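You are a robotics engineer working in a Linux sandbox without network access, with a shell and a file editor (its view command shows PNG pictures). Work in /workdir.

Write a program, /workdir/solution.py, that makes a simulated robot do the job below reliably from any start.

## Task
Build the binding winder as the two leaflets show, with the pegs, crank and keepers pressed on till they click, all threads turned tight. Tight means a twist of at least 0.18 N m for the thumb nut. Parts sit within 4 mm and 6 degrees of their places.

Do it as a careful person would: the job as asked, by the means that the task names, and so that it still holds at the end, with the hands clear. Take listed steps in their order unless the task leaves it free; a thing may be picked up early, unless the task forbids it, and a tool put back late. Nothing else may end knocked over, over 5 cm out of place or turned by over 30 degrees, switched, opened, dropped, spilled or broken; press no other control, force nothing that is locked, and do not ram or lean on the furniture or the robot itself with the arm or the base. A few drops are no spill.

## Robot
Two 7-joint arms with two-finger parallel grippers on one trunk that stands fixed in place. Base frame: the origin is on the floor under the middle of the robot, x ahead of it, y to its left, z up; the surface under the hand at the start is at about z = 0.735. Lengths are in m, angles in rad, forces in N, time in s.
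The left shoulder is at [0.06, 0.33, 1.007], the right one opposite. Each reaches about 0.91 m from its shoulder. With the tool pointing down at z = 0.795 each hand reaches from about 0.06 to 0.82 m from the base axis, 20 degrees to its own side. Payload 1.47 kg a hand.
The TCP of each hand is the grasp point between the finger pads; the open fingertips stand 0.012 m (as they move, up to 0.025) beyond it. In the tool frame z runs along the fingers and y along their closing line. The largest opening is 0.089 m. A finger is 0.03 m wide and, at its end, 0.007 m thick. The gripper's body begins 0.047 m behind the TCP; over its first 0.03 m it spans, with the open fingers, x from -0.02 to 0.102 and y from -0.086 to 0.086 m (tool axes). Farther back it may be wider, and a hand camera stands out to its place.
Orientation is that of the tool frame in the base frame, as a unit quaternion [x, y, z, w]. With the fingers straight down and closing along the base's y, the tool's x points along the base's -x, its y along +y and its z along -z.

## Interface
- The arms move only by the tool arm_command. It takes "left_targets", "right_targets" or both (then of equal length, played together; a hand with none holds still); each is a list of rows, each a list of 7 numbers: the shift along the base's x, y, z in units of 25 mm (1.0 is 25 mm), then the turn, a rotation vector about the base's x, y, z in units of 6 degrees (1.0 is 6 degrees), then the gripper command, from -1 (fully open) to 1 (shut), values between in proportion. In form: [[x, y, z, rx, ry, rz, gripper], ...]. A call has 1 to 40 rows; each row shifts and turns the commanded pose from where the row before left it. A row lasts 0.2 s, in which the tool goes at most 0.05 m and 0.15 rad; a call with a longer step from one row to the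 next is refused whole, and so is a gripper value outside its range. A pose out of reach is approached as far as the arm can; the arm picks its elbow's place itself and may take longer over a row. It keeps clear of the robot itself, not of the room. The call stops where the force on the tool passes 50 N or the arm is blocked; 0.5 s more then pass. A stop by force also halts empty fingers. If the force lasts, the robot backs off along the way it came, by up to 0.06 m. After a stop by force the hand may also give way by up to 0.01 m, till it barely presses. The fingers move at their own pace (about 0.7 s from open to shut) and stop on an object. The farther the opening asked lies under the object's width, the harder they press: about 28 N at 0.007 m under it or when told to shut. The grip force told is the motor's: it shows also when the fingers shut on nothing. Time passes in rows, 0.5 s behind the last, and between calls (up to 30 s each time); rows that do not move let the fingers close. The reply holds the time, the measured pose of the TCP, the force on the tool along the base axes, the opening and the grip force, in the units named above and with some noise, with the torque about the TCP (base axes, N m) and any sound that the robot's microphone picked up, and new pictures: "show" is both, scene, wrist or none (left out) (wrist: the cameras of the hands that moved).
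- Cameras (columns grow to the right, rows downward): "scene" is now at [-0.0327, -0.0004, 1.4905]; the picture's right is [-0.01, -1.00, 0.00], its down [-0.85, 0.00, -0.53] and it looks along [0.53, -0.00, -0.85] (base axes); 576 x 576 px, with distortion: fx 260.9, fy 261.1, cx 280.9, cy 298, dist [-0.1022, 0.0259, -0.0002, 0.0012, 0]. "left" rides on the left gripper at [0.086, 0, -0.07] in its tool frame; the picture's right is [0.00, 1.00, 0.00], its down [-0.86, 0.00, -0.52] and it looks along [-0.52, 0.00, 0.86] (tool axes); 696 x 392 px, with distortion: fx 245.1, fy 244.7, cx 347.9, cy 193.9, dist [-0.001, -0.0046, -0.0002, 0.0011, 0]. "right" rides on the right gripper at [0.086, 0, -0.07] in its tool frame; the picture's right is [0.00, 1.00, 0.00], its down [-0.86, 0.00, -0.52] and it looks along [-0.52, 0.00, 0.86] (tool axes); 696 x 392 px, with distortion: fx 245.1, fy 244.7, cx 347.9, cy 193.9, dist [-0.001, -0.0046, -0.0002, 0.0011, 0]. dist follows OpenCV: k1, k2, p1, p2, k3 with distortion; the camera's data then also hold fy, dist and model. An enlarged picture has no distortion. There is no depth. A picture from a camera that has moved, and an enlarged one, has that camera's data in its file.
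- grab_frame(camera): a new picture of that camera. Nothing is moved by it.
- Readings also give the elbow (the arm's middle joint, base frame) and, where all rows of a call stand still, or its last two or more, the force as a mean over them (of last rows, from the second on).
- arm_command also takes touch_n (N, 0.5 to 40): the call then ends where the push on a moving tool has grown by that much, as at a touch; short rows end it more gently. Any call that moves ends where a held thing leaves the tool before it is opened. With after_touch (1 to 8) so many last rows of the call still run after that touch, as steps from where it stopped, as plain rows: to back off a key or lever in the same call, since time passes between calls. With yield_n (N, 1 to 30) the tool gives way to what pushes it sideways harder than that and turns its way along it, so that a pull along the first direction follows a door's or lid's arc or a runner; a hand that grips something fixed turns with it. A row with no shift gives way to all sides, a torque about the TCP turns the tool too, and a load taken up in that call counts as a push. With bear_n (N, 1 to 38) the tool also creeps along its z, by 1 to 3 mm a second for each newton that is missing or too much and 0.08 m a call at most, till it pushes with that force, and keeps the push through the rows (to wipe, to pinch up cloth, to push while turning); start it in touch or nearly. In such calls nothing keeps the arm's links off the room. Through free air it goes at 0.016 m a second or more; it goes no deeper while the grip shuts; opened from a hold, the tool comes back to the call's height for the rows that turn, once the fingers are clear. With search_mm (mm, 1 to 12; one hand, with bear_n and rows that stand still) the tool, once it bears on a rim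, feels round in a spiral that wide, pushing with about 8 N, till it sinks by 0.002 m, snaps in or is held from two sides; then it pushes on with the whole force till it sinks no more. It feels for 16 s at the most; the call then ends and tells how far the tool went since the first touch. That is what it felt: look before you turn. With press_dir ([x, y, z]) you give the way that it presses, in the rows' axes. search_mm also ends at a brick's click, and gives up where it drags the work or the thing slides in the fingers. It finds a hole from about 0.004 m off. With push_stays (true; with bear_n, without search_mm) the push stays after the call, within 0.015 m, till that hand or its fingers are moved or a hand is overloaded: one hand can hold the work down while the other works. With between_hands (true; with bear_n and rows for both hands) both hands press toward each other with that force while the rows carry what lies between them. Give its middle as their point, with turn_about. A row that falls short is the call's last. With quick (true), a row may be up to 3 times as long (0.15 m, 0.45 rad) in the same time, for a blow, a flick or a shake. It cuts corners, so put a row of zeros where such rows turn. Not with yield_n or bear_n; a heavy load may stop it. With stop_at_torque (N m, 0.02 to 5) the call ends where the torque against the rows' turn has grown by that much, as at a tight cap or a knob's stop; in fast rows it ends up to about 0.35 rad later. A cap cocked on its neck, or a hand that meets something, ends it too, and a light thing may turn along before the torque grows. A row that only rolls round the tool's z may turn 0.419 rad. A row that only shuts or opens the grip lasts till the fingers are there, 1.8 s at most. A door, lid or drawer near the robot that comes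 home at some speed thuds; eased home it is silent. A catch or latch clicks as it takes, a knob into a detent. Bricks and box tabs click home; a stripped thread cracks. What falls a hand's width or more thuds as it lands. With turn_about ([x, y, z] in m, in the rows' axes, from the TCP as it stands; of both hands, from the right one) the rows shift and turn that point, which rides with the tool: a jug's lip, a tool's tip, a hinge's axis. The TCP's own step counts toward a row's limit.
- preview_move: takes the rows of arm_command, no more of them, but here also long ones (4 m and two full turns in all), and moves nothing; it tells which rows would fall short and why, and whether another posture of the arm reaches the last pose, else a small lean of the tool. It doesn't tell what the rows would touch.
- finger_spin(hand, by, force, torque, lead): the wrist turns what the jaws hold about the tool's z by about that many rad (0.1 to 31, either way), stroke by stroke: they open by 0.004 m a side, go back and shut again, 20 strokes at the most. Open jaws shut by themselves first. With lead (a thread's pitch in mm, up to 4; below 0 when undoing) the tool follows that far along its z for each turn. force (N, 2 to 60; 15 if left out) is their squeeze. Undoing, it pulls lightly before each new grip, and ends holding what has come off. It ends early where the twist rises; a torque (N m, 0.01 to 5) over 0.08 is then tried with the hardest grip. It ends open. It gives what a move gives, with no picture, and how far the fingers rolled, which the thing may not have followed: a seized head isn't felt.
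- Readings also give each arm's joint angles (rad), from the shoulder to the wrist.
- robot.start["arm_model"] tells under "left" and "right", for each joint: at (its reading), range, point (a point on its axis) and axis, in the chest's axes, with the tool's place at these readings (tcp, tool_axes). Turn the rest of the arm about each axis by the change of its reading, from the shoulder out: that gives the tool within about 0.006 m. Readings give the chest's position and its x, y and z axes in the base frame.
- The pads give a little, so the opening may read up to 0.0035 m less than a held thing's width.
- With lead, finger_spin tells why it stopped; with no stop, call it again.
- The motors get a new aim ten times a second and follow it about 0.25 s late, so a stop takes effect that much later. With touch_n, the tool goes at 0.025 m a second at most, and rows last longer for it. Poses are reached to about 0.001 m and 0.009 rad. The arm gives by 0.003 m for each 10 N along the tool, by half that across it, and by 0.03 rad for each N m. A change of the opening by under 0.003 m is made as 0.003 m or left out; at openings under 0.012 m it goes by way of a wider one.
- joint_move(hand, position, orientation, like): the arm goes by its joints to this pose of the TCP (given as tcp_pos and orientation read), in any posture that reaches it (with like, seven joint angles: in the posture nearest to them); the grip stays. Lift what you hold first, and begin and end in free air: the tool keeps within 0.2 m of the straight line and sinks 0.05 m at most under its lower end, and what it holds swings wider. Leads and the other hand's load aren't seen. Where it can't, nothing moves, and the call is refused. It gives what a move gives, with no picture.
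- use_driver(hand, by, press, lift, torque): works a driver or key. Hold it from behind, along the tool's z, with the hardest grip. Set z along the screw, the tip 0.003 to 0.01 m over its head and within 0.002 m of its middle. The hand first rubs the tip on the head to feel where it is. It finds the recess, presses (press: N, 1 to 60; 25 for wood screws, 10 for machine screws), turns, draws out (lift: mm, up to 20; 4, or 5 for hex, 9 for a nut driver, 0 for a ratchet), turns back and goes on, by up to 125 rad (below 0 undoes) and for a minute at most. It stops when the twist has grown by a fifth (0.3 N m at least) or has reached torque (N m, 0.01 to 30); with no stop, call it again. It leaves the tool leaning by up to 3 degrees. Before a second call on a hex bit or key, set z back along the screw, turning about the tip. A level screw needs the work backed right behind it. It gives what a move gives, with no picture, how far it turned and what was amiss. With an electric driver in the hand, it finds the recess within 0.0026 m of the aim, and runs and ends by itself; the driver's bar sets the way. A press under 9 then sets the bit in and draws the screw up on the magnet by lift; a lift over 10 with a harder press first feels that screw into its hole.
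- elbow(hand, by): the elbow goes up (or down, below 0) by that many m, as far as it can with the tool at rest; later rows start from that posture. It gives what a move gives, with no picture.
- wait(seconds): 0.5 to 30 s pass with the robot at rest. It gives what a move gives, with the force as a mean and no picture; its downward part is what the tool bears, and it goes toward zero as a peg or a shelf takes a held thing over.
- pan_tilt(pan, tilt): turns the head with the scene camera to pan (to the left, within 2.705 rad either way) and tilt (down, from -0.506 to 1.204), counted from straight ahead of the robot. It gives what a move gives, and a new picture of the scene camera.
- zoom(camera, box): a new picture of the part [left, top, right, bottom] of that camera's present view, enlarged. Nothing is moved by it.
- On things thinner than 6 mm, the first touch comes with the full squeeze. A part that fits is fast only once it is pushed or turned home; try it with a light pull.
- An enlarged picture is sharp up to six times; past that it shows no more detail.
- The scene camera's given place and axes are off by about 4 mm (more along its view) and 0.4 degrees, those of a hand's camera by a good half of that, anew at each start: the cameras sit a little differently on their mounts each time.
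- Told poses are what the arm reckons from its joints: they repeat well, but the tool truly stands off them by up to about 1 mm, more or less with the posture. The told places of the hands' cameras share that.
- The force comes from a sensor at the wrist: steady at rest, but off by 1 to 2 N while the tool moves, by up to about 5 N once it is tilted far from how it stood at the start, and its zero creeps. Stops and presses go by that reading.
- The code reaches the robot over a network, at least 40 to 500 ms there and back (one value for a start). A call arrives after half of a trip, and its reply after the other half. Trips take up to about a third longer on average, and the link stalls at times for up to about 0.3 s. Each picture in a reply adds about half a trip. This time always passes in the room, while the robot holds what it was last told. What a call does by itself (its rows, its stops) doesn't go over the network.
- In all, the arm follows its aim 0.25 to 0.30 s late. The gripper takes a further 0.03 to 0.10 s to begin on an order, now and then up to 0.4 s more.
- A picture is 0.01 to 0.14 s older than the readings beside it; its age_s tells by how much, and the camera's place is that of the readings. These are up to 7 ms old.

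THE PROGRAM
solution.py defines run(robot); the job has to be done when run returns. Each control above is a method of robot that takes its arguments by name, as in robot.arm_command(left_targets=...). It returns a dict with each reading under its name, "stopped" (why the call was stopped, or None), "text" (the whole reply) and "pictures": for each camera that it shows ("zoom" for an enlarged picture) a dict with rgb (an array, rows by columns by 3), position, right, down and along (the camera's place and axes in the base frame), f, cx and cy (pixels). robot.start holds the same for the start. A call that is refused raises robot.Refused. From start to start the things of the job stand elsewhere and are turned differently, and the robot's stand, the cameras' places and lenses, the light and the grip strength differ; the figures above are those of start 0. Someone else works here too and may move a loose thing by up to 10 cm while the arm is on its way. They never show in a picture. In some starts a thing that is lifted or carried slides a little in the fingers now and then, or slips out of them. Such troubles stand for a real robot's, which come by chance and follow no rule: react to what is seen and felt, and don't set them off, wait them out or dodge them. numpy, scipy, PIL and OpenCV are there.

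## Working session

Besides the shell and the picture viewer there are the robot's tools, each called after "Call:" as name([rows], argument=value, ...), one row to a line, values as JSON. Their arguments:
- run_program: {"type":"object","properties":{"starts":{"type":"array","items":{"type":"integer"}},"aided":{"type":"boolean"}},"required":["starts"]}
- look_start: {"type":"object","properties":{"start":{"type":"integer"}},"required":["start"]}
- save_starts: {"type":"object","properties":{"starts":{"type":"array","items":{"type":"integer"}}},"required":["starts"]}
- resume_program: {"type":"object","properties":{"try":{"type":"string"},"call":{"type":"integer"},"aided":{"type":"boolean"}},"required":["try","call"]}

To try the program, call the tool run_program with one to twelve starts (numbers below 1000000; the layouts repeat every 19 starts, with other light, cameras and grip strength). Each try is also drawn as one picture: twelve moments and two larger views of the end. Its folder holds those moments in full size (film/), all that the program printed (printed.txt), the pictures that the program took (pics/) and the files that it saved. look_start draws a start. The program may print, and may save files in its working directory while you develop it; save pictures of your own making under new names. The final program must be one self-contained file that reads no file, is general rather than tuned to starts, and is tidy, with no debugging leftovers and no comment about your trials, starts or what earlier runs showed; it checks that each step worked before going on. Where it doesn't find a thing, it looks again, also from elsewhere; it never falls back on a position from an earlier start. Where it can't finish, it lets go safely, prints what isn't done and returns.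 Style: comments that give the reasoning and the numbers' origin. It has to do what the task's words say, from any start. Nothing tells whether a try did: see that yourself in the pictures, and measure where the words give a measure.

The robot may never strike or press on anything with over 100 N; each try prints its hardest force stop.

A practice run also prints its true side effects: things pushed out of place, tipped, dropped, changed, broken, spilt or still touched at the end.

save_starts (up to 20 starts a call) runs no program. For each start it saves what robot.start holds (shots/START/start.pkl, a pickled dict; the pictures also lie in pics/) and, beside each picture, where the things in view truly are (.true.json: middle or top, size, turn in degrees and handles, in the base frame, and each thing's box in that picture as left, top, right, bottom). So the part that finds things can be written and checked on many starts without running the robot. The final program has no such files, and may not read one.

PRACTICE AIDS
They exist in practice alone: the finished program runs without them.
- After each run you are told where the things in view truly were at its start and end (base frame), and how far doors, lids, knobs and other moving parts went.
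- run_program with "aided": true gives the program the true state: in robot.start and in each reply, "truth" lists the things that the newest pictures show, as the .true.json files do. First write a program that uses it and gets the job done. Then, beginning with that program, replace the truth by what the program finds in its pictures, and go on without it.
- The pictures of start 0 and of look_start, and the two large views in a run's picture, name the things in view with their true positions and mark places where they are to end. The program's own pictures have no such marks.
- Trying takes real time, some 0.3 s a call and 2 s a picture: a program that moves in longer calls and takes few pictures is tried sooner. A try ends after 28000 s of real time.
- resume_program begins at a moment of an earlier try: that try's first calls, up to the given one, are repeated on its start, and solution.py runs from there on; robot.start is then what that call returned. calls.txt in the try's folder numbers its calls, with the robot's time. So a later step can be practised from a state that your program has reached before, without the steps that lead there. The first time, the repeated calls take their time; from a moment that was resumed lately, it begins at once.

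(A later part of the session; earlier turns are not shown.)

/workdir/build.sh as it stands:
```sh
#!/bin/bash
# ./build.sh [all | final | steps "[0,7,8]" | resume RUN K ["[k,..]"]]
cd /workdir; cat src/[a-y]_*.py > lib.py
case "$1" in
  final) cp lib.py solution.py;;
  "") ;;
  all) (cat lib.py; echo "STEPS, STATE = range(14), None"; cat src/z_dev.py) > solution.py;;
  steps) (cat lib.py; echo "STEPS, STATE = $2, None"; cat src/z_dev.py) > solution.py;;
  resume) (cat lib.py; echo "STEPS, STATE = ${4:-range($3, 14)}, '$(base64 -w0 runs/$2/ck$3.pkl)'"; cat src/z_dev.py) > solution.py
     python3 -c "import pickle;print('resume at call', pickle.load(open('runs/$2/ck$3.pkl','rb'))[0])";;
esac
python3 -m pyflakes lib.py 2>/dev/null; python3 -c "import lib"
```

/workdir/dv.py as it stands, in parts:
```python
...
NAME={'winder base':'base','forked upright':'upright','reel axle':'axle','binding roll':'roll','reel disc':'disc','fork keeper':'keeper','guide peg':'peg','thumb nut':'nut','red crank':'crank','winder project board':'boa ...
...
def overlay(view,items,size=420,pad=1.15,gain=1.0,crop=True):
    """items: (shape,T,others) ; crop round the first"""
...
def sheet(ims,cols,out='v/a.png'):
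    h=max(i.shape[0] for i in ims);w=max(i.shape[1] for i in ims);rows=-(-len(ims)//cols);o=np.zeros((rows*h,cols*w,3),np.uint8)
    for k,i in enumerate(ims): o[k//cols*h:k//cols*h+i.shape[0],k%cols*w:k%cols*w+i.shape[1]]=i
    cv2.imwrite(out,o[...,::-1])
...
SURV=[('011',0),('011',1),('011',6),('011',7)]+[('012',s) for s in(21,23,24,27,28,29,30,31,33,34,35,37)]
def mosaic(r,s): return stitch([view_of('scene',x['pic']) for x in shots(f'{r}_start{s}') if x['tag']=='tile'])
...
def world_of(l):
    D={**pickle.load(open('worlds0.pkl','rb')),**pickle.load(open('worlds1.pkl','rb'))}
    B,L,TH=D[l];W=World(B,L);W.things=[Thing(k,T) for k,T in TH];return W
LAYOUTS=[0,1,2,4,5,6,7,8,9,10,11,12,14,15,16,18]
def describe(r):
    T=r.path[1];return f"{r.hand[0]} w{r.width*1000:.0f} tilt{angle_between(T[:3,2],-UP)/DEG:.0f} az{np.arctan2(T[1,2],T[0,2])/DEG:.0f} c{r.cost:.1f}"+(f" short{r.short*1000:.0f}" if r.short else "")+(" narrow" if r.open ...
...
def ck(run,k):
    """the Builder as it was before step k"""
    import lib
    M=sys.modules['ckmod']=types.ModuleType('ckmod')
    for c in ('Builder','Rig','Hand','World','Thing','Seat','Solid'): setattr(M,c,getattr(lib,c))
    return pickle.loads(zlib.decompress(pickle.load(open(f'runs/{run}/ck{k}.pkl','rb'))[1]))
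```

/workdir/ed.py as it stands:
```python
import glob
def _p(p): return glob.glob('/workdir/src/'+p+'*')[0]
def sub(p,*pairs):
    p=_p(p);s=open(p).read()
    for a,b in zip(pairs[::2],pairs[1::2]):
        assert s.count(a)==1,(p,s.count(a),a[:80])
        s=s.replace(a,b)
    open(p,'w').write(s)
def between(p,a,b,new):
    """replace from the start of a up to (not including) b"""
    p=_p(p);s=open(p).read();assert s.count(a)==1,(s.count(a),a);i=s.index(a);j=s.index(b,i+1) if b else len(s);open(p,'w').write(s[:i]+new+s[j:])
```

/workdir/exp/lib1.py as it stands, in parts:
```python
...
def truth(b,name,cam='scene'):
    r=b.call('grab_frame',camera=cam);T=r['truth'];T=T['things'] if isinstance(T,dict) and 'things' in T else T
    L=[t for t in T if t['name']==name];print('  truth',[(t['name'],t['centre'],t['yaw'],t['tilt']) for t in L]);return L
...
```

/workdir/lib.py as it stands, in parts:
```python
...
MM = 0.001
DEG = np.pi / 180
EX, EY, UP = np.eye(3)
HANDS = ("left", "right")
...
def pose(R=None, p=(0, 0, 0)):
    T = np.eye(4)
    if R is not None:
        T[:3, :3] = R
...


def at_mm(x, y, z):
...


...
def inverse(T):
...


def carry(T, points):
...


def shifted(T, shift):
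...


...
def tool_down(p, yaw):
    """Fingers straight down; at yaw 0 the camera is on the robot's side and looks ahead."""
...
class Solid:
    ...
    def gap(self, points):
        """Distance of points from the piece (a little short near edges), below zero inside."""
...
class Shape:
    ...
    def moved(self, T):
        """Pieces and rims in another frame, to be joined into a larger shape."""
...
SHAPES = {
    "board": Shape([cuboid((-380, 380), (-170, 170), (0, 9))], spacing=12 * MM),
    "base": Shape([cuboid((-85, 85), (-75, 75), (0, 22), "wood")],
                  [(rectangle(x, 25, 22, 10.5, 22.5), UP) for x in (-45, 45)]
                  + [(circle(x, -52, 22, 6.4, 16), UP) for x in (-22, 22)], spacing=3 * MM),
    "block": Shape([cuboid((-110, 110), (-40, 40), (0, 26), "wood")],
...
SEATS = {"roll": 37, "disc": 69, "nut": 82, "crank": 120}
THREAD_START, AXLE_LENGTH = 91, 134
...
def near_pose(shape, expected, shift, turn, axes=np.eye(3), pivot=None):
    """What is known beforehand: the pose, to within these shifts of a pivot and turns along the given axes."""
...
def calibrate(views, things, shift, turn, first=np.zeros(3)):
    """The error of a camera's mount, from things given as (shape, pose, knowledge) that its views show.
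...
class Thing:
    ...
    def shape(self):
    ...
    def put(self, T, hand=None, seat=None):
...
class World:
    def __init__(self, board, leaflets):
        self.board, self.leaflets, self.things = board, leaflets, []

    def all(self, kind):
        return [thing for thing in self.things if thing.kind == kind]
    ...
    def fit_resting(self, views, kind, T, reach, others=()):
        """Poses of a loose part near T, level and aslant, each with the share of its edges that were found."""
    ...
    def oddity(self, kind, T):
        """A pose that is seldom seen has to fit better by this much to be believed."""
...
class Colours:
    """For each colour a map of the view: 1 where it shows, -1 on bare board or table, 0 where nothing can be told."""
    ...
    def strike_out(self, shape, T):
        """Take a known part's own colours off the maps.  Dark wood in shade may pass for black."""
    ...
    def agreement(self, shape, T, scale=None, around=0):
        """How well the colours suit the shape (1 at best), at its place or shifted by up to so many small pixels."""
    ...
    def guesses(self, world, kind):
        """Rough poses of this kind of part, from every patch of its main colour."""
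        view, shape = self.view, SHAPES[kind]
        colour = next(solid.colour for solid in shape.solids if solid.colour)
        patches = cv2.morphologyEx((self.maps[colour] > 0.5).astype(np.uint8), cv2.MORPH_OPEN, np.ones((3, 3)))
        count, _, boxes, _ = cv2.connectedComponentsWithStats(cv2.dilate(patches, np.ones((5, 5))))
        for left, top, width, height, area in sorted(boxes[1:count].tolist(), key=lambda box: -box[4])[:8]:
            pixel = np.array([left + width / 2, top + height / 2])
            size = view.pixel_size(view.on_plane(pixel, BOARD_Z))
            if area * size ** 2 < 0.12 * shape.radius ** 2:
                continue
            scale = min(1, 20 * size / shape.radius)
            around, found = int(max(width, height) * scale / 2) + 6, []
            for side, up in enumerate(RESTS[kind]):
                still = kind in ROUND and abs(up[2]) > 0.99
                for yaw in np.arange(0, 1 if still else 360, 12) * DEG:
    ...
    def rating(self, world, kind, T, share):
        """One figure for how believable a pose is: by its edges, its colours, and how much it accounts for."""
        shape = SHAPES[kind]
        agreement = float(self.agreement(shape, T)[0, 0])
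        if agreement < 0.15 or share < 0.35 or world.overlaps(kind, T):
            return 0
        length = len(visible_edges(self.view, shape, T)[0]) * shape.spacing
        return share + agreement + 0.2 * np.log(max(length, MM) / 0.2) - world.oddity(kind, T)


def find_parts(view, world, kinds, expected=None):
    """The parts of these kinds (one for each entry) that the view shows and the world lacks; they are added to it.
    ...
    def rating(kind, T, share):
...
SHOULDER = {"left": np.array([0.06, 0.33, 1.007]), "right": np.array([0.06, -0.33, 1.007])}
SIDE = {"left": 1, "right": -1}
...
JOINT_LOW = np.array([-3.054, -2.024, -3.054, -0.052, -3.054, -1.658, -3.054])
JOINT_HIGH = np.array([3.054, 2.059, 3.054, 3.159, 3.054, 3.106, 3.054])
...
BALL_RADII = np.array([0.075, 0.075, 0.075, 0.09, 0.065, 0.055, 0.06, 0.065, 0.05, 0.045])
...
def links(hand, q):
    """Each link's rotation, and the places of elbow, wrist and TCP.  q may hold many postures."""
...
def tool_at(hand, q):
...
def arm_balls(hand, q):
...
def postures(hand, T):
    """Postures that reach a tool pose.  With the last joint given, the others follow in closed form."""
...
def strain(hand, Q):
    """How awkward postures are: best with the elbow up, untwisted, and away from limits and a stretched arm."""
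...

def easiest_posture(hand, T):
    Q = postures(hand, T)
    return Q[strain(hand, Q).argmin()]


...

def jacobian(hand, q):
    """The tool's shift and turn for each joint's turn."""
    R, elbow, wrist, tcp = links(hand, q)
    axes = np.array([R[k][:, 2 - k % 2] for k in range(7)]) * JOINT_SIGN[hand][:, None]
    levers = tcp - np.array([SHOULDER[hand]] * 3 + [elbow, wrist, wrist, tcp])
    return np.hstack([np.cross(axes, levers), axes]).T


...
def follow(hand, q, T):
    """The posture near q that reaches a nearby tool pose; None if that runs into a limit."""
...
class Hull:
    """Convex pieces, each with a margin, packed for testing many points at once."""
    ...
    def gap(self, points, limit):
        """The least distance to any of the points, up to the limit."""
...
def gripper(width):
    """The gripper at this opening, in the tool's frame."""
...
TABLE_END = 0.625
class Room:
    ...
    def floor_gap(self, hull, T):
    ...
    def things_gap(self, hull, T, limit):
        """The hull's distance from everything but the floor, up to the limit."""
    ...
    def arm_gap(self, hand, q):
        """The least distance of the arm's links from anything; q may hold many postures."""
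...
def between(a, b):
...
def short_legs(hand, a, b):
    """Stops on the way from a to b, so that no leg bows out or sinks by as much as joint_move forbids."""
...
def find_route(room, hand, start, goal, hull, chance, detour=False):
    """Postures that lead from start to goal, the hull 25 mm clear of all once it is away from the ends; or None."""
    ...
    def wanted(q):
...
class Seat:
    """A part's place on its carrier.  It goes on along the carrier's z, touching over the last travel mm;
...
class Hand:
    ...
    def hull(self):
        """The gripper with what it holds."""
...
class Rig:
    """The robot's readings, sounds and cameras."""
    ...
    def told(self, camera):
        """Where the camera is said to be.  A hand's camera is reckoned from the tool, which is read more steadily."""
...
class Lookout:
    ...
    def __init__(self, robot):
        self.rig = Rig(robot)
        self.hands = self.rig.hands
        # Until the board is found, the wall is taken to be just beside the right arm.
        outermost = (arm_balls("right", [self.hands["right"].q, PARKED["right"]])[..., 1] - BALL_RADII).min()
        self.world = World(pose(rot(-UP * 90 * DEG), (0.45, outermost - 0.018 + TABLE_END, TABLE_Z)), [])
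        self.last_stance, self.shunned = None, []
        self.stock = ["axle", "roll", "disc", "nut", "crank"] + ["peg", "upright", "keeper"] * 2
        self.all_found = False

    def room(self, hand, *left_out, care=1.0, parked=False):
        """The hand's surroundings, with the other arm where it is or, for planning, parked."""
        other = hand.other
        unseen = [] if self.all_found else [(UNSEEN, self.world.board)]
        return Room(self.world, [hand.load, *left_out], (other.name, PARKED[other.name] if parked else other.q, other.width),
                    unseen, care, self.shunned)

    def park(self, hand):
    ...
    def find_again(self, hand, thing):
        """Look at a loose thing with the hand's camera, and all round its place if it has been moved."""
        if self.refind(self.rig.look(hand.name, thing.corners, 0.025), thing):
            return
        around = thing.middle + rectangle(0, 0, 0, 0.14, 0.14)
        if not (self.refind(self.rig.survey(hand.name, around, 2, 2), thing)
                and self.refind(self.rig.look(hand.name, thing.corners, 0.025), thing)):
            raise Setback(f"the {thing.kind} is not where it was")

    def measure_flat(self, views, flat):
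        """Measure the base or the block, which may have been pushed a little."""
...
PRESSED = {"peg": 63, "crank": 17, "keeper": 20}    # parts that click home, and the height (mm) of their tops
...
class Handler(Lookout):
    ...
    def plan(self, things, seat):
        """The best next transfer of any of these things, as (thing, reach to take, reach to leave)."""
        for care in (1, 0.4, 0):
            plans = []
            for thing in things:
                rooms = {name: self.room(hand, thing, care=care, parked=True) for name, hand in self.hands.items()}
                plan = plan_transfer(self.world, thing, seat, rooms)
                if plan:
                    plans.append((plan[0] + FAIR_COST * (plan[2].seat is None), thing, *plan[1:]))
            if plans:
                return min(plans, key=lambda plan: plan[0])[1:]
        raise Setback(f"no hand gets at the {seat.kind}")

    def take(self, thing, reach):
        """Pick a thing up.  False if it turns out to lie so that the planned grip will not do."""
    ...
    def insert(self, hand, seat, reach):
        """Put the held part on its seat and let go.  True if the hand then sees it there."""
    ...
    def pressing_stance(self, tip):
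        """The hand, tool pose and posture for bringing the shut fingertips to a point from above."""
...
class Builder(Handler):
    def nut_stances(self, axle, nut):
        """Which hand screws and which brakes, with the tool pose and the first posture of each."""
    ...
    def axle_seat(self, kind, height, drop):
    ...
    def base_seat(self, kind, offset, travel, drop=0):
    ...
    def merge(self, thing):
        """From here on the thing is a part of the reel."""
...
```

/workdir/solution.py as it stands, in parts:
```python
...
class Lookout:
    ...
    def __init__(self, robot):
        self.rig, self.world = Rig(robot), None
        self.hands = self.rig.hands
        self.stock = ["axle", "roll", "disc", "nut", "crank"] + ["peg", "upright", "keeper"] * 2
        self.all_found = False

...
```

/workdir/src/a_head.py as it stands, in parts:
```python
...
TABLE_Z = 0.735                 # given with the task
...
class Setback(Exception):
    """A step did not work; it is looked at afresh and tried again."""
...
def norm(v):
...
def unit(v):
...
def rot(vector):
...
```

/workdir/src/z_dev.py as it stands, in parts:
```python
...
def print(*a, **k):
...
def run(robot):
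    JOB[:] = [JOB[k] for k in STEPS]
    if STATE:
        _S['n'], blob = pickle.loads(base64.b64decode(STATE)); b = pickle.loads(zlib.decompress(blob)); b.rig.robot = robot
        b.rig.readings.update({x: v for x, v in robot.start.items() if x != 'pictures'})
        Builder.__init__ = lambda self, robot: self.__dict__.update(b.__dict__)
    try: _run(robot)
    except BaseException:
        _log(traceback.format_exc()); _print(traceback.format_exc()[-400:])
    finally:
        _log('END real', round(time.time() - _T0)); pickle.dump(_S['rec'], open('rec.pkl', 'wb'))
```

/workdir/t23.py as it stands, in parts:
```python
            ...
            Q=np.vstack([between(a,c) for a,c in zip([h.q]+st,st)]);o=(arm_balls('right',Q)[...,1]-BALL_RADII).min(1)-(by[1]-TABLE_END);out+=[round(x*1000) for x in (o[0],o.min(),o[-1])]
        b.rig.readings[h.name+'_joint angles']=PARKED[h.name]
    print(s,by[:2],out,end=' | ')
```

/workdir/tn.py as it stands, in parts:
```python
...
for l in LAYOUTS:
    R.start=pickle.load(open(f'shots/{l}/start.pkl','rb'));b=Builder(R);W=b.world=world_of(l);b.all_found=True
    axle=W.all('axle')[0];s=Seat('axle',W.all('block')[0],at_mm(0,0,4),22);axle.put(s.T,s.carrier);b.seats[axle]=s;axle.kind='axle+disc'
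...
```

```bash
cd /workdir && cat > /tmp/e1.py <<'EOF'
import sys;sys.path.insert(0,'/workdir')
from ed import *
between('g_arm','def easiest_posture','def jacobian','''def parking(hand, y, yaw, elbow_out):
    """The easiest posture with the hand high up at the robot's side, and the elbow no farther out than given."""
    Q = postures(hand, tool_down((0.33, y, 1.18), yaw))
    Q = Q[SIDE[hand] * links(hand, Q)[1][:, 1] < elbow_out]
    return Q[strain(hand, Q).argmin()]


# Parked here, an arm is out of the other's way and of the head camera's view of the table, and off the wall on the right.
PARKED = {"left": parking("left", 0.38, -35 * DEG, 0.4), "right": parking("right", -0.31, 35 * DEG, 0.295)}


''')
sub('j_eyes','outermost - 0.018','outermost - 0.015')
sub('j_eyes','(arm_balls("right", [self.hands["right"].q, PARKED["right"]])[..., 1] - BALL_RADII).min()','(arm_balls("right", [self.hands["right"].q, PARKED["right"]])[..., 1] - BALL_RADII)[:, 1:].min()')
EOF
python3 /tmp/e1.py && ./build.sh && sed -i 's/(arm_balls(.right.,Q)\[...,1\]-BALL_RADII).min(1)/(arm_balls("right",Q)[...,1]-BALL_RADII)[:,1:].min(1)/' t23.py && OMP_NUM_THREADS=1 python3 t23.py; python3 -c "
from lib import *
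print(PARKED, arm_balls('right',PARKED['right'])[:,1]-BALL_RADII)"
cat > tp.py <<'EOF'
from dv import *
# offline dry run of the planner, routes included:  tp.py [-v] layouts
verbose='-v' in sys.argv
sel=[int(a) for a in sys.argv[1:] if a.isdigit()] or LAYOUTS
class R:
    class Refused(Exception): pass
for l in sel:
    R.start=pickle.load(open(f'shots/{l}/start.pkl','rb'));b=Builder(R);W=b.world=world_of(l);b.all_found=True;line=[];t00=time.time()
    for h in HANDS: b.rig.readings[h+'_joint angles']=PARKED[h]
    base,block=W.all('base')[0],W.all('block')[0]
    def routed(h,a,c,hull,*out): return '' if find_route(b.room(b.hands[h],*out),h,a,c,hull,b.rig.chance) else '!R'
    def go(things,seat):
        legs=[]
        for k in range(4):
            t0=time.time()
            try: thing,take,leave=b.plan(things,seat)
            except Setback: legs.append('FAIL');thing=things[0];break
            h=take.hand;bare=gripper(take.width);held=thing.shape.moved(inverse(take.grip))[0];up=follow(h,take.q,take.path[2])
            r=routed(h,PARKED[h],take.q,gripper(.06))+routed(h,take.q if up is None else up,leave.q,Hull(bare.solids+held,bare.margins+[0]*len(held)),thing)
            legs.append(f"{h[0]}{take.cost+leave.cost:.1f}"+r+('' if take.care==1 else f'c{take.care}')+(f"[{time.time()-t0:.0f}s]" if time.time()-t0>15 else ""))
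            if verbose: print(thing.kind,describe(take),'->',describe(leave),'seat' if leave.seat else 'stop',f'{time.time()-t0:.1f}s')
            if leave.seat: break
            thing.put(leave.part);things=[thing]
        thing.put(shifted(leave.part,-seat.axis*leave.short) if 'FAIL' not in legs and leave.seat else seat.T,seat=seat)
        line.append(thing.kind[:2]+':'+'>'.join(legs));return thing
    def loose(k): return [t for t in W.all(k) if t.carrier is None]
    def press(t):
        try: b.pressing_stance(carry(t.T,UP*PRESSED[t.kind]*MM)+7*MM*UP)
        except Setback: line.append('NOPRESS')
    go(loose('axle'),Seat('axle',block,at_mm(0,0,4),22))
    for kind,drop in(('roll',12),('disc',6)): b.merge(go(loose(kind),b.axle_seat(kind,SEATS[kind],drop)))
    nut=go(loose('nut'),b.axle_seat('nut',THREAD_START,3))
    try: line.append('screw:'+b.nut_stances(b.axle,nut)[0].name[0])
    except Setback: line.append('NOSCREW')
    b.merge(nut);t=go(loose('crank'),b.axle_seat('crank',SEATS['crank'],6));press(t);b.merge(t)
    for x in(-22,22): press(go(loose('peg'),b.base_seat('peg',at_mm(x,-52,6),16,6)))
    for x in(-45,45): go(loose('upright'),b.base_seat('upright',at_mm(x,25,6),16,3))
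    go([b.axle],b.base_seat('reel',pose(np.c_[-UP,EY,EX],np.array([-60,25,82])*MM),32))
    for u in W.all('upright'): press(go(loose('keeper'),Seat('keeper',u,at_mm(0,0,83),9,2)))
    print(l,*line,f'{time.time()-t00:.0f}s',flush=True)
EOF
(OMP_NUM_THREADS=1 timeout 560 python3 tp.py 0 1 2 4 5 6 7 8 > o1.txt 2>&1 &  OMP_NUM_THREADS=1 timeout 560 python3 tp.py 11 9 10 12 14 15 16 18 > o2.txt 2>&1; wait); cat o1.txt o2.txt
```

```text
0 [0.438, -0.008] [2, 2, 36, 36, 229] | 1 [0.53, 0.0] [2, 2, 49, 49, 221] | 2 [0.43, 0.05] [2, 3, 138, 137, 171] | 3 [0.38, 0.05] [2, 3, 86, 86, 171] | 4 [0.48, 0.15] [2, 3, -2, -3, 71] | 5 [0.476, 0.108] [2, 3, -9, -9, 113] | 6 [0.38, 0.15] [2, None] | 7 [0.534, 0.009] [2, 2, 18, 18, 212] | 8 [0.53, 0.15] [2, 3, 14, 14, 71] | 9 [0.378, 0.145] [2, 3, 23, 23, 76] | 10 [0.38, 0.1] [2, 3, 79, 79, 121] | 11 [0.54, 0.192] [2, 3, -9, -11, 29] | 12 [0.43, 0.05] [2, 3, 79, 79, 171] | 13 [0.48, 0.1] [2, 3, 18, 18, 121] | 14 [0.48, 0.15] [2, 3, 42, 40, 71] | 15 [0.433, 0.105] [2, 1, 169, 116, 116] | 16 [0.587, -0.006] [2, 1, 258, 227, 227] | 17 [0.43, 0.0] [2, 2, 43, 43, 221] | 18 [0.504, 0.144] [2, None] | {'left': array([-0.17324719, -0.59266911, -0.00574634,  1.95264362, -0.00328243,
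        1.78160939,  2.35202703]), 'right': array([-0.21547709, -0.61782879,  0.16477542,  1.95815183,  0.0975853 ,
        1.79381401,  2.47162162])} [-0.405      -0.39322697 -0.38145395 -0.40416879 -0.37537609 -0.35071622
 -0.38057801 -0.39047473 -0.35999908 -0.35499908]
Traceback (most recent call last):
  File "/workdir/tp.py", line 38, in <module>
    go([b.axle],b.base_seat('reel',pose(np.c_[-UP,EY,EX],np.array([-60,25,82])*MM),32))
        ^^^^^^
  File "/workdir/lib.py", line 2499, in axle
    return next(thing for thing in self.world.things if thing.kind.startswith("axle"))
StopIteration
Traceback (most recent call last):
  File "/workdir/tp.py", line 38, in <module>
    go([b.axle],b.base_seat('reel',pose(np.c_[-UP,EY,EX],np.array([-60,25,82])*MM),32))
        ^^^^^^
  File "/workdir/lib.py", line 2499, in axle
    return next(thing for thing in self.world.things if thing.kind.startswith("axle"))
StopIteration
```

```bash
cd /workdir && cat > /tmp/e1.py <<'EOF'
import sys;sys.path.insert(0,'/workdir')
from ed import *
between('j_eyes','        # Until the board is found, the wall','        self.last_stance, self','''        self.world = self.world_unseen()
''')
sub('j_eyes','    def room(self, hand','''    def world_unseen(self):
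        """Until the board is found, the wall is taken to be as close to the right arm as still lets it park."""
        hand = self.hands["right"]
        outermost = (arm_balls(hand.name, [hand.q, PARKED[hand.name]])[..., 1] - BALL_RADII).min()
        for room in (0.015, 0.02, 0.03, 0.045, 0.07):
            self.world = World(pose(rot(-UP * 90 * DEG), (0.45, outermost - room + TABLE_END, TABLE_Z)), [])
            if find_route(self.room(hand, parked=True), hand.name, hand.q, PARKED[hand.name], hand.hull(), self.rig.chance):
                return

    def room(self, hand''','''        self.world = self.world_unseen()
''','''        self.world = None
''','''        self.all_found = False

    def world_unseen''','''        self.all_found = False
        self.imagine_wall()

    def imagine_wall''')
sub('j_eyes','''        self.rig = Rig(robot)
        self.hands = self.rig.hands
        self.world = None
''','''        self.rig, self.world = Rig(robot), None
        self.hands = self.rig.hands
''')
EOF
python3 /tmp/e1.py && ./build.sh && ls shots | tr '\n' ' ' && OMP_NUM_THREADS=1 python3 t23.py; sed -i 's/go(\[b.axle\]/go(W.all("reel")/' tp.py
(OMP_NUM_THREADS=1 timeout 540 python3 tp.py 0 1 2 4 5 6 7 8 > o1.txt 2>&1 &  OMP_NUM_THREADS=1 timeout 540 python3 tp.py 11 9 10 12 14 15 16 18 > o2.txt 2>&1; wait); cat o1.txt o2.txt
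```

```text
0 1 10 11 12 13 14 15 16 17 18 2 3 4 5 6 7 8 9 0 [0.438, -0.008] [2, 2, 36, 36, 229] | 1 [0.53, 0.0] [2, 2, 49, 49, 221] | 2 [0.43, 0.05] [2, 3, 138, 137, 171] | 3 [0.38, 0.05] [2, 3, 86, 86, 171] | 4 [0.48, 0.15] [2, 3, -2, -3, 71] | 5 [0.476, 0.108] [2, 3, -9, -9, 113] | 6 [0.38, 0.15] [2, 4, 66, 64, 71] | 7 [0.534, 0.009] [2, 2, 18, 18, 212] | 8 [0.53, 0.15] [2, 3, 14, 14, 71] | 9 [0.378, 0.145] [2, 3, 23, 23, 76] | 10 [0.38, 0.1] [2, 3, 79, 79, 121] | 11 [0.54, 0.192] [2, 3, -9, -11, 29] | 12 [0.43, 0.05] [2, 3, 79, 79, 171] | 13 [0.48, 0.1] [2, 3, 18, 18, 121] | 14 [0.48, 0.15] [2, 3, 42, 40, 71] | 15 [0.433, 0.105] [2, 1, 169, 116, 116] | 16 [0.587, -0.006] [2, 1, 258, 227, 227] | 17 [0.43, 0.0] [2, 2, 43, 43, 221] | 18 [0.504, 0.144] [2, 3, 91, 59, 77] | 0 ax:r0.1 ro:r0.6 di:r0.2 nu:l1.1 screw:r cr:l2.1 pe:l0.7>l1.8 pe:r4.1c0.4>r1.9 up:l0.1 up:l0.1 re:r1.4 ke:l0.5 ke:l0.3 51s
1 ax:r0.1 ro:r0.7 di:r0.3 nu:r0.4 screw:r cr:l2.0 pe:r3.0 pe:l3.7 up:l0.3 up:l1.7 re:r1.6>l1.2 ke:l0.6 ke:l1.2 34s
2 ax:r0.1 ro:r0.7 di:r0.2 nu:l0.8 screw:r cr:l1.9 pe:r2.5!R[21s] pe:r0.5>l3.0 up:l0.1 up:l0.1 re:r2.1 ke:l0.2 ke:l0.3 64s
4 ax:r0.1 ro:l0.8 di:r0.3 nu:l0.9 screw:r cr:l1.9 pe:l1.9 pe:l1.9>l2.0 up:l0.1 up:l0.2 re:l2.4 ke:l0.3 ke:l0.4 29s
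5 ax:r0.2 ro:r0.8 di:r0.3 nu:l0.7 screw:r cr:l1.7 pe:l2.0 pe:l2.1 up:l0.2 up:l0.1 re:l2.7 ke:l0.2 ke:l0.4 32s
6 ax:r0.1 ro:r0.8 di:r0.3 nu:FAIL screw:r cr:l1.7 pe:l1.8 pe:l3.6 up:l0.1 up:l0.2 re:r1.3>l0.2 ke:l0.3 ke:l1.2 45s
7 ax:r0.2 ro:r0.7 di:r0.3 nu:r0.7 screw:r cr:l1.6 pe:r2.6 pe:r0.7>l2.0 up:l0.6 up:l1.0>l1.3 re:r1.6 ke:l1.4[20s] ke:l0.4 41s
8 ax:r0.3 ro:r0.8 di:r0.6 nu:l1.1 screw:r cr:l1.6 pe:l1.9 pe:l2.9c0.4 up:l0.1 up:l0.3 re:r1.6 ke:l0.3 ke:l0.8 35s
11 ax:r0.6 ro:r0.8 di:r0.7 nu:l0.8 screw:r cr:l1.6 pe:l2.0 pe:r1.3>l1.9 up:l0.3 up:l0.3 re:l3.5 ke:l0.5 ke:l0.2 38s
9 ax:r0.1 ro:l0.7 di:r0.5 nu:l0.4 screw:r cr:l1.1 pe:l1.8 pe:l1.9 up:l0.1 up:l0.3 re:l2.6 ke:l0.3 ke:l0.6 30s
10 ax:r0.0 ro:r0.8 di:r0.2 nu:l0.8 screw:l cr:l4.0 pe:l1.9 pe:r0.8>l1.8 up:l0.0 up:l0.1 re:r1.3>r0.2 ke:l0.3 ke:l0.3 45s
12 ax:r0.1 ro:r0.7 di:r0.3 nu:l0.8 screw:r cr:l0.7>r1.5 pe:l2.3 pe:r1.9 up:l0.0 up:l0.1 re:r1.6 ke:l0.4 ke:l0.9>r0.4 68s
14 ax:l0.6 ro:r0.7 di:r0.4 nu:l0.6 screw:l cr:l3.1 pe:l2.5 pe:r0.6>r1.8 up:l0.9>l1.2 up:l3.2>l0.1 re:r1.6 ke:l0.2 ke:l0.3 44s
15 ax:r0.0 ro:r0.8 di:r0.4 nu:l1.6 screw:r cr:l2.5 pe:r2.1 pe:l0.8>l2.0 up:l0.0 up:l0.1 re:r1.7 ke:l0.3[16s] ke:l0.3 45s
16 ax:r0.6 ro:r0.8 di:r0.6 nu:l1.7 screw:r cr:l3.6 pe:r3.2 pe:r2.4>r1.9 up:l0.3 up:l0.5 re:r1.6 ke:l0.9 ke:r2.8>l0.6 36s
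18 ax:l0.5 ro:r0.7 di:r0.4 nu:l0.7 screw:r cr:l1.6 pe:r2.1 pe:r0.9>r1.9 up:l0.1 up:l0.2 re:r1.6 ke:l0.2 ke:l0.2 34s
```

```bash
cd /workdir && cat > t24.py <<'EOF'
from dv import *
W=world_of(6);print([(t.kind,(t.middle*1000).round()) for t in W.things]);print([(t['name'],t['centre']) for t in truth(6) if 'nut' in t['name']])
import re
for s in range(19):
    T=truth(s);names=[NAME.get(t['name']) for t in T]
    miss=[k for k,n in (('nut',1),('peg',2),('upright',2),('keeper',2),('crank',1),('disc',1),('roll',1),('axle',1)) if names.count(k)<n]
    near=[(NAME.get(t['name']),t['centre'][:2]) for t in T if NAME.get(t['name']) and t['centre'][0]<0.27]
    print(s,miss,near,end=' | ')
EOF
python3 t24.py; OMP_NUM_THREADS=1 python3 tp.py -v 2 | grep peg
```

```text
[('base', array([403., 135., 755.])), ('block', array([455., -90., 757.])), ('disc', array([ 267., -114.,  751.])), ('axle', array([ 510., -149.,  811.])), ('roll', array([ 463., -254.,  755.])), ('crank', array([403., 435., 753.])), ('keeper', array([541., 200., 754.])), ('upright', array([272., 116., 789.])), ('upright', array([260., 389., 789.])), ('peg', array([579., -21., 742.])), ('keeper', array([394., 320., 754.])), ('peg', array([232., 174., 760.])), ('nut', array([270., 385., 759.]))]
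[('thumb nut', [0.425, 0.583, 0.741])]
0 [] [] | 1 [] [] | 2 [] [] | 3 [] [('upright', [0.224, 0.169]), ('keeper', [0.257, 0.255]), ('peg', [0.255, 0.089])] | 4 [] [] | 5 [] [] | 6 [] [('upright', [0.26, 0.388]), ('disc', [0.268, -0.114]), ('peg', [0.237, 0.179])] | 7 [] [] | 8 [] [] | 9 [] [('upright', [0.24, 0.413]), ('roll', [0.248, 0.094]), ('disc', [0.256, -0.163])] | 10 [] [('peg', [0.223, -0.096]), ('nut', [0.228, 0.444])] | 11 [] [] | 12 [] [] | 13 [] [] | 14 [] [] | 15 [] [] | 16 [] [] | 17 [] [] | 18 [] [] | peg r w12 tilt15 az-117 c0.5 -> r w12 tilt76 az72 c2.0 short6 seat 21.4s
peg r w12 tilt8 az137 c0.3 -> r w12 tilt8 az113 c0.3 stop 1.2s
peg l w12 tilt15 az-22 c0.5 -> l w12 tilt75 az-169 c2.5 short6 seat 1.7s
```

Call:
look_start(start=6)

```text
time_s: 0.0
left_tcp_pos: [0.402, 0.2299, 1.0663]
left_orientation: [-0.001, 1.0, 0.0, 0.001]
left_force: [0.0, 0.0, 0.0]
left_torque: [0.0, 0.0, 0.0]
left_grip_width: 0.0889
left_grip_force: 0.1
left_joint angles: [1.447, -0.717, -0.817, 2.131, -0.501, 1.552, -2.36]
left_elbow: [0.0769, 0.499, 1.2518]
right_tcp_pos: [0.5313, -0.0906, 1.0143]
right_orientation: [0.0, 1.0, 0.0, 0.0]
right_force: [0.0, 0.0, 0.0]
right_torque: [0.0, 0.0, 0.0]
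right_grip_width: 0.0889
right_grip_force: 0.1
right_joint angles: [0.038, 0.194, 0.476, 1.691, -0.093, 1.279, -2.608]
right_elbow: [0.161, -0.302, 1.2861]
chest position: [0.0001, 0.0001, 1.0069]
chest axes: [[1.0, 0.0004, 0.0], [-0.0004, 1.0, 0.0], [0.0, 0.0, 1.0]]
head pan, tilt: [0.222, 1.059]
pictures: runs/021_start6/pics/000_scene.png, runs/021_start6/pics/000_right.png, runs/021_start6/pics/000_left.png
```

```bash
cd /workdir; cat mkworlds.py; cat > t25.py <<'EOF'
from dv import *
v=mosaic('011',6);W=world_of(6);n=W.all('nut')[0]
a=overlay(v,[(t.shape,t.T) for t in W.things],900,crop=False);b=overlay(v,[(n.shape,n.T)],300,5,1.3)
o=np.zeros((a.shape[0],1200,3),np.uint8);o[:,:900]=a;o[:300,900:]=b;sheet([o],1)
EOF
python3 t25.py
```

```text
from dv import *
F=pickle.load(open('furn.pkl','rb'));out={}
for r,s in SURV[int(sys.argv[1])::2]:
    v=mosaic(r,s);TT=truth(s%19);B,L=F[s];W=World(B,L)
    t=[t for t in TT if 'board' in t['name']][0];T0=pose(rot(UP*t['yaw']*DEG),[*t['centre'][:2],TABLE_Z])
    sh=SHAPES['board'];C,_,q=calibrate([v],[(sh,T0,near_pose(sh,T0,.0005,.004))],5*MM,0.4*DEG);v.T=v.told@C
    W.board=T0;W.leaflets=[(a,T0@inverse(B)@b) for a,b in L]
    m=find_parts(v,W,['base','block']);m+=find_parts(v,W,'axle roll disc nut crank peg peg upright upright keeper keeper'.split())
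    out[s%19]=(W.board,W.leaflets,[(t.kind,t.T) for t in W.things]);print(s,m,[(t.kind,round(t.rating,2)) for t in W.things if t.rating<1.3],flush=True)
pickle.dump(out,open(f'worlds{sys.argv[1]}.pkl','wb'))
```

View /workdir/v/a.png

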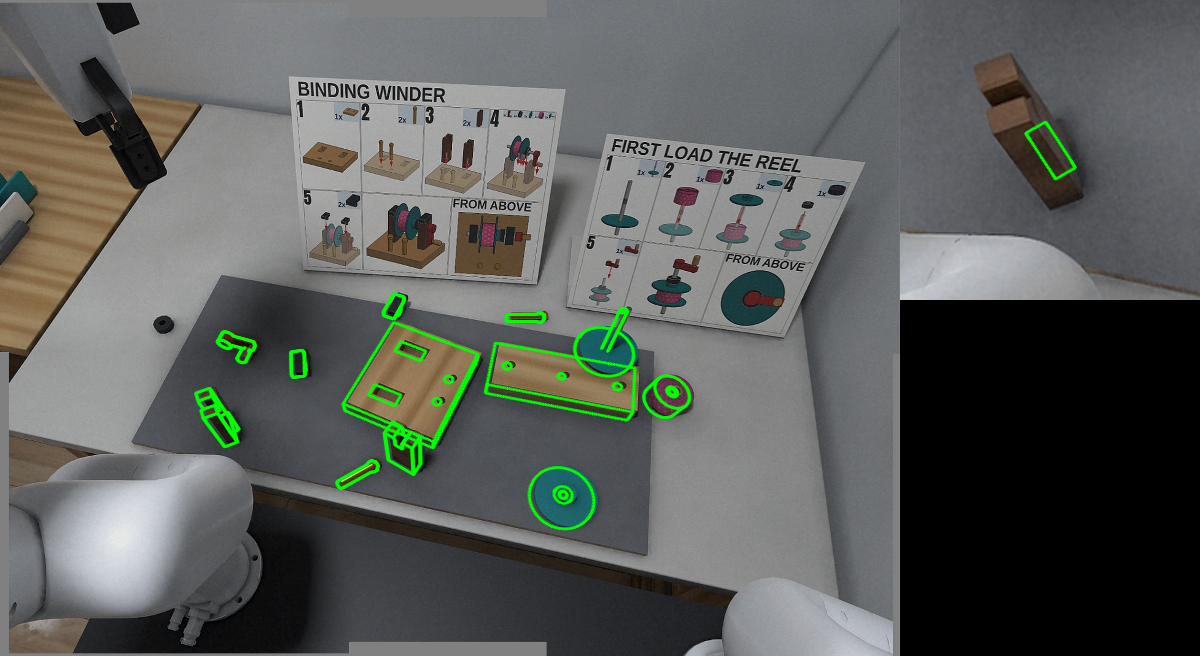

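```bash
cd /workdir && cat > mkworlds.py <<'EOF'
from dv import *
F=pickle.load(open('furn.pkl','rb'));out={}
for r,s in SURV[int(sys.argv[1])::2]:
    v=mosaic(r,s);TT=truth(s%19);B,L=F[s];W=World(B,L)
    t=[t for t in TT if 'board' in t['name']][0];T0=pose(rot(UP*t['yaw']*DEG),[*t['centre'][:2],TABLE_Z])
    sh=SHAPES['board'];C,_,q=calibrate([v],[(sh,T0,near_pose(sh,T0,.0005,.004))],5*MM,0.4*DEG);v.T=v.told@C
    W.board=T0;W.leaflets=[(a,T0@inverse(B)@b) for a,b in L];t0=time.time()
    find_parts(v,W,['base','block']);find_parts(v,W,'axle roll disc nut crank peg peg upright upright keeper keeper'.split())
    bad=[]
    for t in W.things:
        c=[norm(t.middle-u['centre']) for u in TT if NAME.get(u['name'])==t.kind]
        if min(c or [1])>0.006: bad.append((t.kind,round(min(c or [1])*1000)))
    out[s%19]=(W.board,W.leaflets,[(t.kind,t.T) for t in W.things]);print(s%19,len(W.things),bad,round(time.time()-t0),end=' | ',flush=True)
pickle.dump(out,open(f'worlds{sys.argv[1]}.pkl','wb'))
EOF
(OMP_NUM_THREADS=1 python3 mkworlds.py 0 > o1.txt 2>&1 & OMP_NUM_THREADS=1 python3 mkworlds.py 1 > o2.txt 2>&1; wait); cat o1.txt o2.txt
```

```text
0 13 [] 14 | 6 13 [('peg', 6), ('nut', 773)] 21 | 2 13 [('axle', 13)] 21 | 5 13 [] 19 | 9 13 [] 20 | 11 13 [] 20 | 14 13 [('base', 13), ('block', 23), ('disc', 21), ('roll', 16), ('axle', 31), ('peg', 21), ('nut', 7), ('upright', 9), ('keeper', 9), ('upright', 15), ('peg', 20)] 32 | 16 13 [] 21 | 1 13 [('upright', 8)] 19 | 7 13 [] 23 | 4 13 [] 25 | 8 13 [('peg', 13), ('crank', 9)] 26 | 10 13 [] 27 | 12 13 [] 19 | 15 13 [] 23 | 18 13 [] 20 | 
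```

```bash
cd /workdir && cat > t25.py <<'EOF'
from dv import *
v=mosaic('011',6);W=world_of(6);W.things=W.things[:2];c=Colours(v,W)
for t in W.things: c.strike_out(t.shape,t.T)
G=list(c.guesses(W,'nut'));print([(carry(T,SHAPES['nut'].centre)*1000).round() for T in G if T[1,3]>0.5],len(G))
T=pose(p=(0.425,0.583,TABLE_Z))
for P,s in W.fit_resting([v],'nut',T,4*MM): print(P[:3,3],s,c.rating(W,'nut',P,s),c.agreement(SHAPES['nut'],P))
m=((c.maps['black']+1)*127).astype(np.uint8);sheet([cv2.resize(np.dstack([m]*3),None,fx=800/m.shape[1],fy=800/m.shape[1])],1)
EOF
python3 t25.py
```

```text
[array([179., 684., 750.]), array([179., 684., 750.]), array([179., 647., 750.]), array([179., 647., 750.]), array([179., 664., 750.]), array([179., 664., 750.])] 113
[0.42 0.59 0.74] 0.29181588698196514 0 [[0.11]]
[0.42 0.58 0.74] 0.30342389530971753 0 [[0.26]]
```

View /workdir/v/a.png

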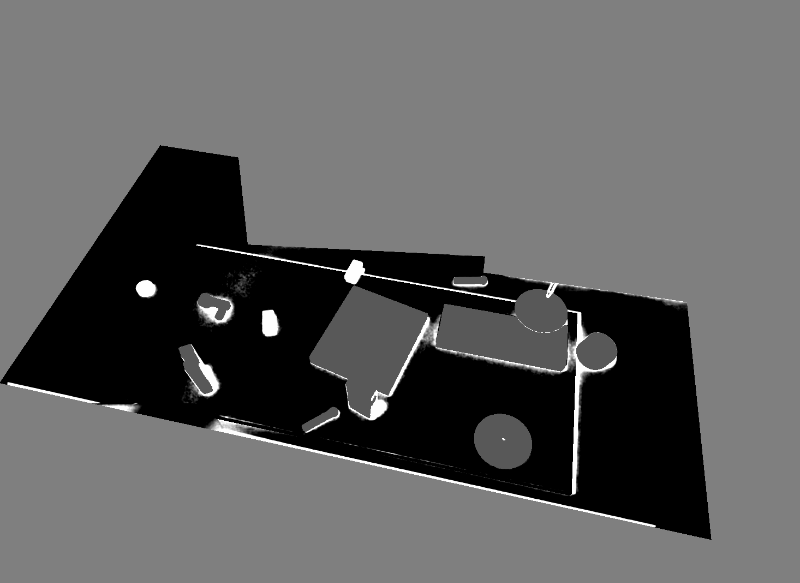

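```bash
cd /workdir && cat > /tmp/e1.py <<'EOF'
import sys;sys.path.insert(0,'/workdir')
from ed import *
sub('f_world',"""        count, _, boxes, _ = cv2.connectedComponentsWithStats(cv2.dilate(patches, np.ones((5, 5))))
        for left, top, width, height, area in sorted(boxes[1:count].tolist(), key=lambda box: -box[4])[:8]:
""","""        count, labels, boxes, _ = cv2.connectedComponentsWithStats(cv2.dilate(patches, np.ones((5, 5))))
        # The stoutest patches first: shadows along edges are long but thin.
        stoutness = np.zeros(count)
        np.maximum.at(stoutness, labels[patches > 0], cv2.distanceTransform(patches, cv2.DIST_L2, 3)[patches > 0])
        for left, top, width, height, area in boxes[1:][np.argsort(-stoutness[1:])[:8]].tolist():
""","""        self.board, self.leaflets, self.things = board, leaflets, []
""","""        self.board, self.leaflets, self.things = board, leaflets, []
        self.doubts = []        # (kind, place) for each time that a part seemed to lie somewhere and could not be had
""","""        return share + agreement + 0.2 * np.log(max(length, MM) / 0.2) - world.oddity(kind, T)
""","""        doubts = sum(other == kind and norm(place - carry(T, shape.centre)) < 0.02 for other, place in world.doubts)
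        return share + agreement + 0.2 * np.log(max(length, MM) / 0.2) - world.oddity(kind, T) - 0.15 * min(doubts, 3)
""")
sub('j_eyes',"""            raise Setback(f"the {thing.kind} is not where it was")

    def measure_flat""","""            self.world.doubts.append((thing.kind, thing.middle))
            raise Setback(f"the {thing.kind} is not where it was")

    def measure_flat""")
sub('k_hands',"""        raise Setback(f"no hand gets at the {seat.kind}")
""","""        self.world.doubts += [(thing.kind, thing.middle) for thing in things]
        raise Setback(f"no hand gets at the {seat.kind}")
""")
sub('z_dev',"b.rig.robot = robot\n","b.rig.robot = robot\n        b.__dict__.setdefault('last_stance', None); b.__dict__.setdefault('shunned', []); b.world and b.world.__dict__.setdefault('doubts', [])\n")
EOF
python3 /tmp/e1.py && ./build.sh && (OMP_NUM_THREADS=1 python3 mkworlds.py 0 > o1.txt 2>&1 & OMP_NUM_THREADS=1 python3 mkworlds.py 1 > o2.txt 2>&1; wait); cat o1.txt o2.txt; sed -n '/^def calibrate/,/^def /p' src/d_edges.py
```

```text
0 13 [] 15 | 6 13 [('peg', 6)] 23 | 2 13 [('axle', 13)] 21 | 5 13 [] 18 | 9 13 [] 19 | 11 13 [] 20 | 14 13 [('base', 13), ('block', 23), ('disc', 21), ('roll', 16), ('axle', 31), ('peg', 21), ('nut', 7), ('upright', 9), ('keeper', 9), ('upright', 15), ('peg', 20)] 34 | 16 13 [] 23 | 1 13 [('upright', 8)] 22 | 7 13 [] 23 | 4 13 [] 24 | 8 13 [('peg', 13), ('crank', 9)] 24 | 10 13 [] 27 | 12 13 [] 18 | 15 13 [] 23 | 18 13 [] 19 | def calibrate(views, things, shift, turn, first=np.zeros(3)):
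    """The error of a camera's mount, from things given as (shape, pose, knowledge) that its views show.

    Returns the correction in the camera's axes, the things' poses and the share of edges that were found.
    """
    error, poses, size = np.r_[first, 0, 0, 0], [T for _, T, _ in things], 6 + 6 * len(things)
    finest = max(0.35 * MM, views[0].pixel_size(poses[0][:3, 3]))
    for stage in [*np.geomspace(2 * shift, finest, 12), finest, finest]:
        matrix, pull, found = np.zeros((size, size)), np.zeros(size), []
        matrix[:6, :6] = np.diag(1 / np.repeat([shift, turn], 3) ** 2)
        pull[:6] = -matrix[:6, :6] @ error
        for k, ((shape, _, knowledge), T) in enumerate(zip(things, poses)):
            own = np.eye(6, size, 6 + 6 * k)
            terms = [(own, *knowledge(T))]
            for view in views:
                view.T = view.told @ pose(rot(error[3:]), error[:3])
                # To the picture, a move of the camera is the opposite move of the thing.
                R, lever = view.T[:3, :3], carry(T, shape.centre) - view.T[:3, 3]
                both = own.copy()
                both[:, :6] = -np.block([[R, np.cross(R.T, lever).T], [np.zeros((3, 3)), R]])
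                *equations, weights = edge_information(view, shape, T, stage)
                terms.append((both, *equations))
                found.append(weights)
            matrix += sum(J.T @ m @ J for J, m, _ in terms)
            pull += sum(J.T @ p for J, _, p in terms)
        step = np.linalg.solve(matrix, pull).reshape(-1, 6)
        error += step[0]
        poses = [nudged(T, s, carry(T, shape.centre)) for (shape, _, _), T, s in zip(things, poses, step[1:])]
    return pose(rot(error[3:]), error[:3]), poses, share_found(found)
```

```bash
cd /workdir && cat > t26.py <<'EOF'
from dv import *
b=ck('019_start2',7);b.shunned=[];b.world.doubts=[]
for h in HANDS: b.rig.readings[h+'_joint angles']=PARKED[h]
seat=b.base_seat('peg',at_mm(-22,-52,6),16,6)
thing,take,leave=b.plan([t for t in b.world.all('peg')],seat);print(describe(take),describe(leave),take.q,leave.q)
h=take.hand;room=b.room(b.hands[h],thing);bare=gripper(take.width);held=thing.shape.moved(inverse(take.grip))[0];hull=Hull(bare.solids+held,bare.margins+[0]*len(held))
def gaps(q):
    T=tool_at(h,q);return np.array([room.floor_gap(hull,T),room.things_gap(hull,T,.03),room.arm_gap(h,q)+.012])*1000
up=follow(h,take.q,take.path[2]);print(gaps(up),gaps(leave.q));print(arm_balls(h,leave.q))
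t0=time.time();print(find_route(room,h,up,leave.q,hull,b.rig.chance),time.time()-t0)
for q in between(up,leave.q)[::8]: print(gaps(q),tool_at(h,q)[:3,3])
EOF
OMP_NUM_THREADS=1 python3 t26.py
```

```text
r w12 tilt15 az-117 c0.5 r w12 tilt75 az72 c2.0 short6 [ 0.    0.24  0.06  2.1  -0.29  0.95 -0.32] [-0.86  0.69  1.37  2.76  2.51  0.71  2.71]
[ 43.51  30.   133.25] [41.   15.39 38.35]
[[ 0.06 -0.33  1.01]
 [ 0.11 -0.37  1.08]
 [ 0.17 -0.41  1.15]
 [ 0.23 -0.46  1.21]
 [ 0.3  -0.38  1.16]
 [ 0.29 -0.31  1.11]
 [ 0.26 -0.25  1.05]
 [ 0.26 -0.19  0.99]
 [ 0.24 -0.21  0.91]
 [ 0.25 -0.16  0.9 ]]
None 14.738005638122559
[ 43.51  30.   133.25] [ 0.52 -0.36  0.83]
[  6.79   6.16 110.12] [ 0.49 -0.32  0.8 ]
[-12.95  -5.33  89.98] [ 0.47 -0.28  0.78]
[ -4.48 -12.69  71.49] [ 0.45 -0.25  0.77]
[-10.3  -24.2   53.87] [ 0.43 -0.21  0.76]
[-14.88 -26.64  41.33] [ 0.41 -0.17  0.76]
[-14.38 -23.42  34.75] [ 0.39 -0.14  0.76]
[-9.36 -9.44 37.31] [ 0.38 -0.11  0.76]
[-5.12  6.55 41.14] [ 0.37 -0.08  0.77]
[-1.36 -4.85 46.2 ] [ 0.36 -0.06  0.78]
[ 5.23 -5.21 56.1 ] [ 0.35 -0.04  0.79]
[ 9.8  -2.43 71.23] [ 0.35 -0.02  0.8 ]
[17.05  1.82 79.44] [ 0.34 -0.01  0.81]
[23.    4.6  71.19] [0.34 0.   0.82]
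[26.25  9.16 62.68] [0.33 0.01 0.83]
[30.16 11.27 53.97] [0.33 0.01 0.83]
[35.67 10.06 45.1 ] [0.32 0.02 0.84]
```

```bash
cd /workdir && cat > /tmp/e1.py <<'EOF'
import sys;sys.path.insert(0,'/workdir')
from ed import *
between('g_arm','    @functools.lru_cache(maxsize=None)\n    def clear',None,'''    @functools.lru_cache(maxsize=None)
    def clear(a, b):
        steps = between(np.array(a), np.array(b))
        return all(gap(q) > wanted(q) for first in (2, 0, 1, 3) for q in steps[first::4])

    def is_open(stops):
        return all(clear(tuple(a), tuple(b)) for a, b in zip(stops, stops[1:]))

    def ways_out(q):
        T = tool_at(hand, q)
        inward = unit((SHOULDER[hand] - T[:3, 3]) * (1, 1, 0))
        shifts = (0.07 * UP, 0.16 * UP, 0.1 * UP + 0.08 * inward, 0.06 * UP - 0.08 * T[:3, 2], -0.06 * T[:3, 2])
        return [[q]] + [[q, out] for out in (follow(hand, q, shifted(T, shift)) for shift in shifts) if out is not None]

    def routes():
        """The plain routes first, and then those from two trees of ways that grow toward each other by chance."""
        trees = [[way for way in ways_out(q) if is_open(way)] for q in (start, goal)]
        for via in [] if detour else [[], [(start + goal) / 4 + PARKED[hand] / 2], [PARKED[hand]]]:
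            for out, back in sorted(itertools.product(*trees), key=lambda ways: len(ways[0]) + len(ways[1])):
                yield out + via + back[::-1]
        for _ in range(400):
            q = start + (goal - start) * chance.random()
            q = np.clip(q + (PARKED[hand] - q) * chance.random() ** 2 + chance.normal(0, 0.3, 7), JOINT_LOW + 0.2, JOINT_HIGH - 0.2)
            if gap(q) < 0.03:
                continue
            nearest = [sorted(tree, key=lambda way: norm(way[-1] - q) + 0.3 * len(way))[:4] for tree in trees]
            out, back = (next((way + [q] for way in ways if is_open([way[-1], q])), None) for ways in nearest)
            if out and back:
                yield out + back[-2::-1]
            elif out or back:
                trees[out is None].append(out or back)

    stops = next(filter(is_open, routes()), None)
    return stops and [stop for a, b in zip(stops, stops[1:]) for stop in short_legs(hand, a, b)]
''')
EOF
python3 /tmp/e1.py && ./build.sh && sed -i '$d' t26.py && cat >> t26.py <<'EOF'
for k in range(5):
    t0=time.time();r=find_route(room,h,up,leave.q,hull,b.rig.chance);print(r and [(tool_at(h,q)[:3,3]*100).round().tolist() for q in r],round(time.time()-t0,1))
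EOF
OMP_NUM_THREADS=1 python3 t26.py | tail -5;  OMP_NUM_THREADS=1 python3 t23.py | tr '|' '\n' | awk '{print $1,$4,$5,$6,$7,$8}' | tr '\n' ' '
```

```text
None 6.7
None 6.0
None 6.3
None 5.5
None 5.9
0 [2, 2, 36, 36, 229] 1 [2, 2, 49, 49, 221] 2 [2, 3, 138, 137, 171] 3 [2, 3, 86, 86, 171] 4 [2, 3, -2, -3, 71] 5 [2, 3, -9, -9, 113] 6 [2, 3, 66, 64, 71] 7 [2, 2, 18, 18, 212] 8 [2, 3, 14, 14, 71] 9 [2, 3, 23, 23, 76] 10 [2, 3, 79, 79, 121] 11 [2, 3, -9, -11, 29] 12 [2, 3, 79, 79, 171] 13 [2, 3, 18, 18, 121] 14 [2, 3, 42, 40, 71] 15 [2, 1, 169, 116, 116] 16 [2, 1, 258, 227, 227] 17 [2, 2, 43, 43, 221] 18 [2, 6, 91, 75, 77]       
```

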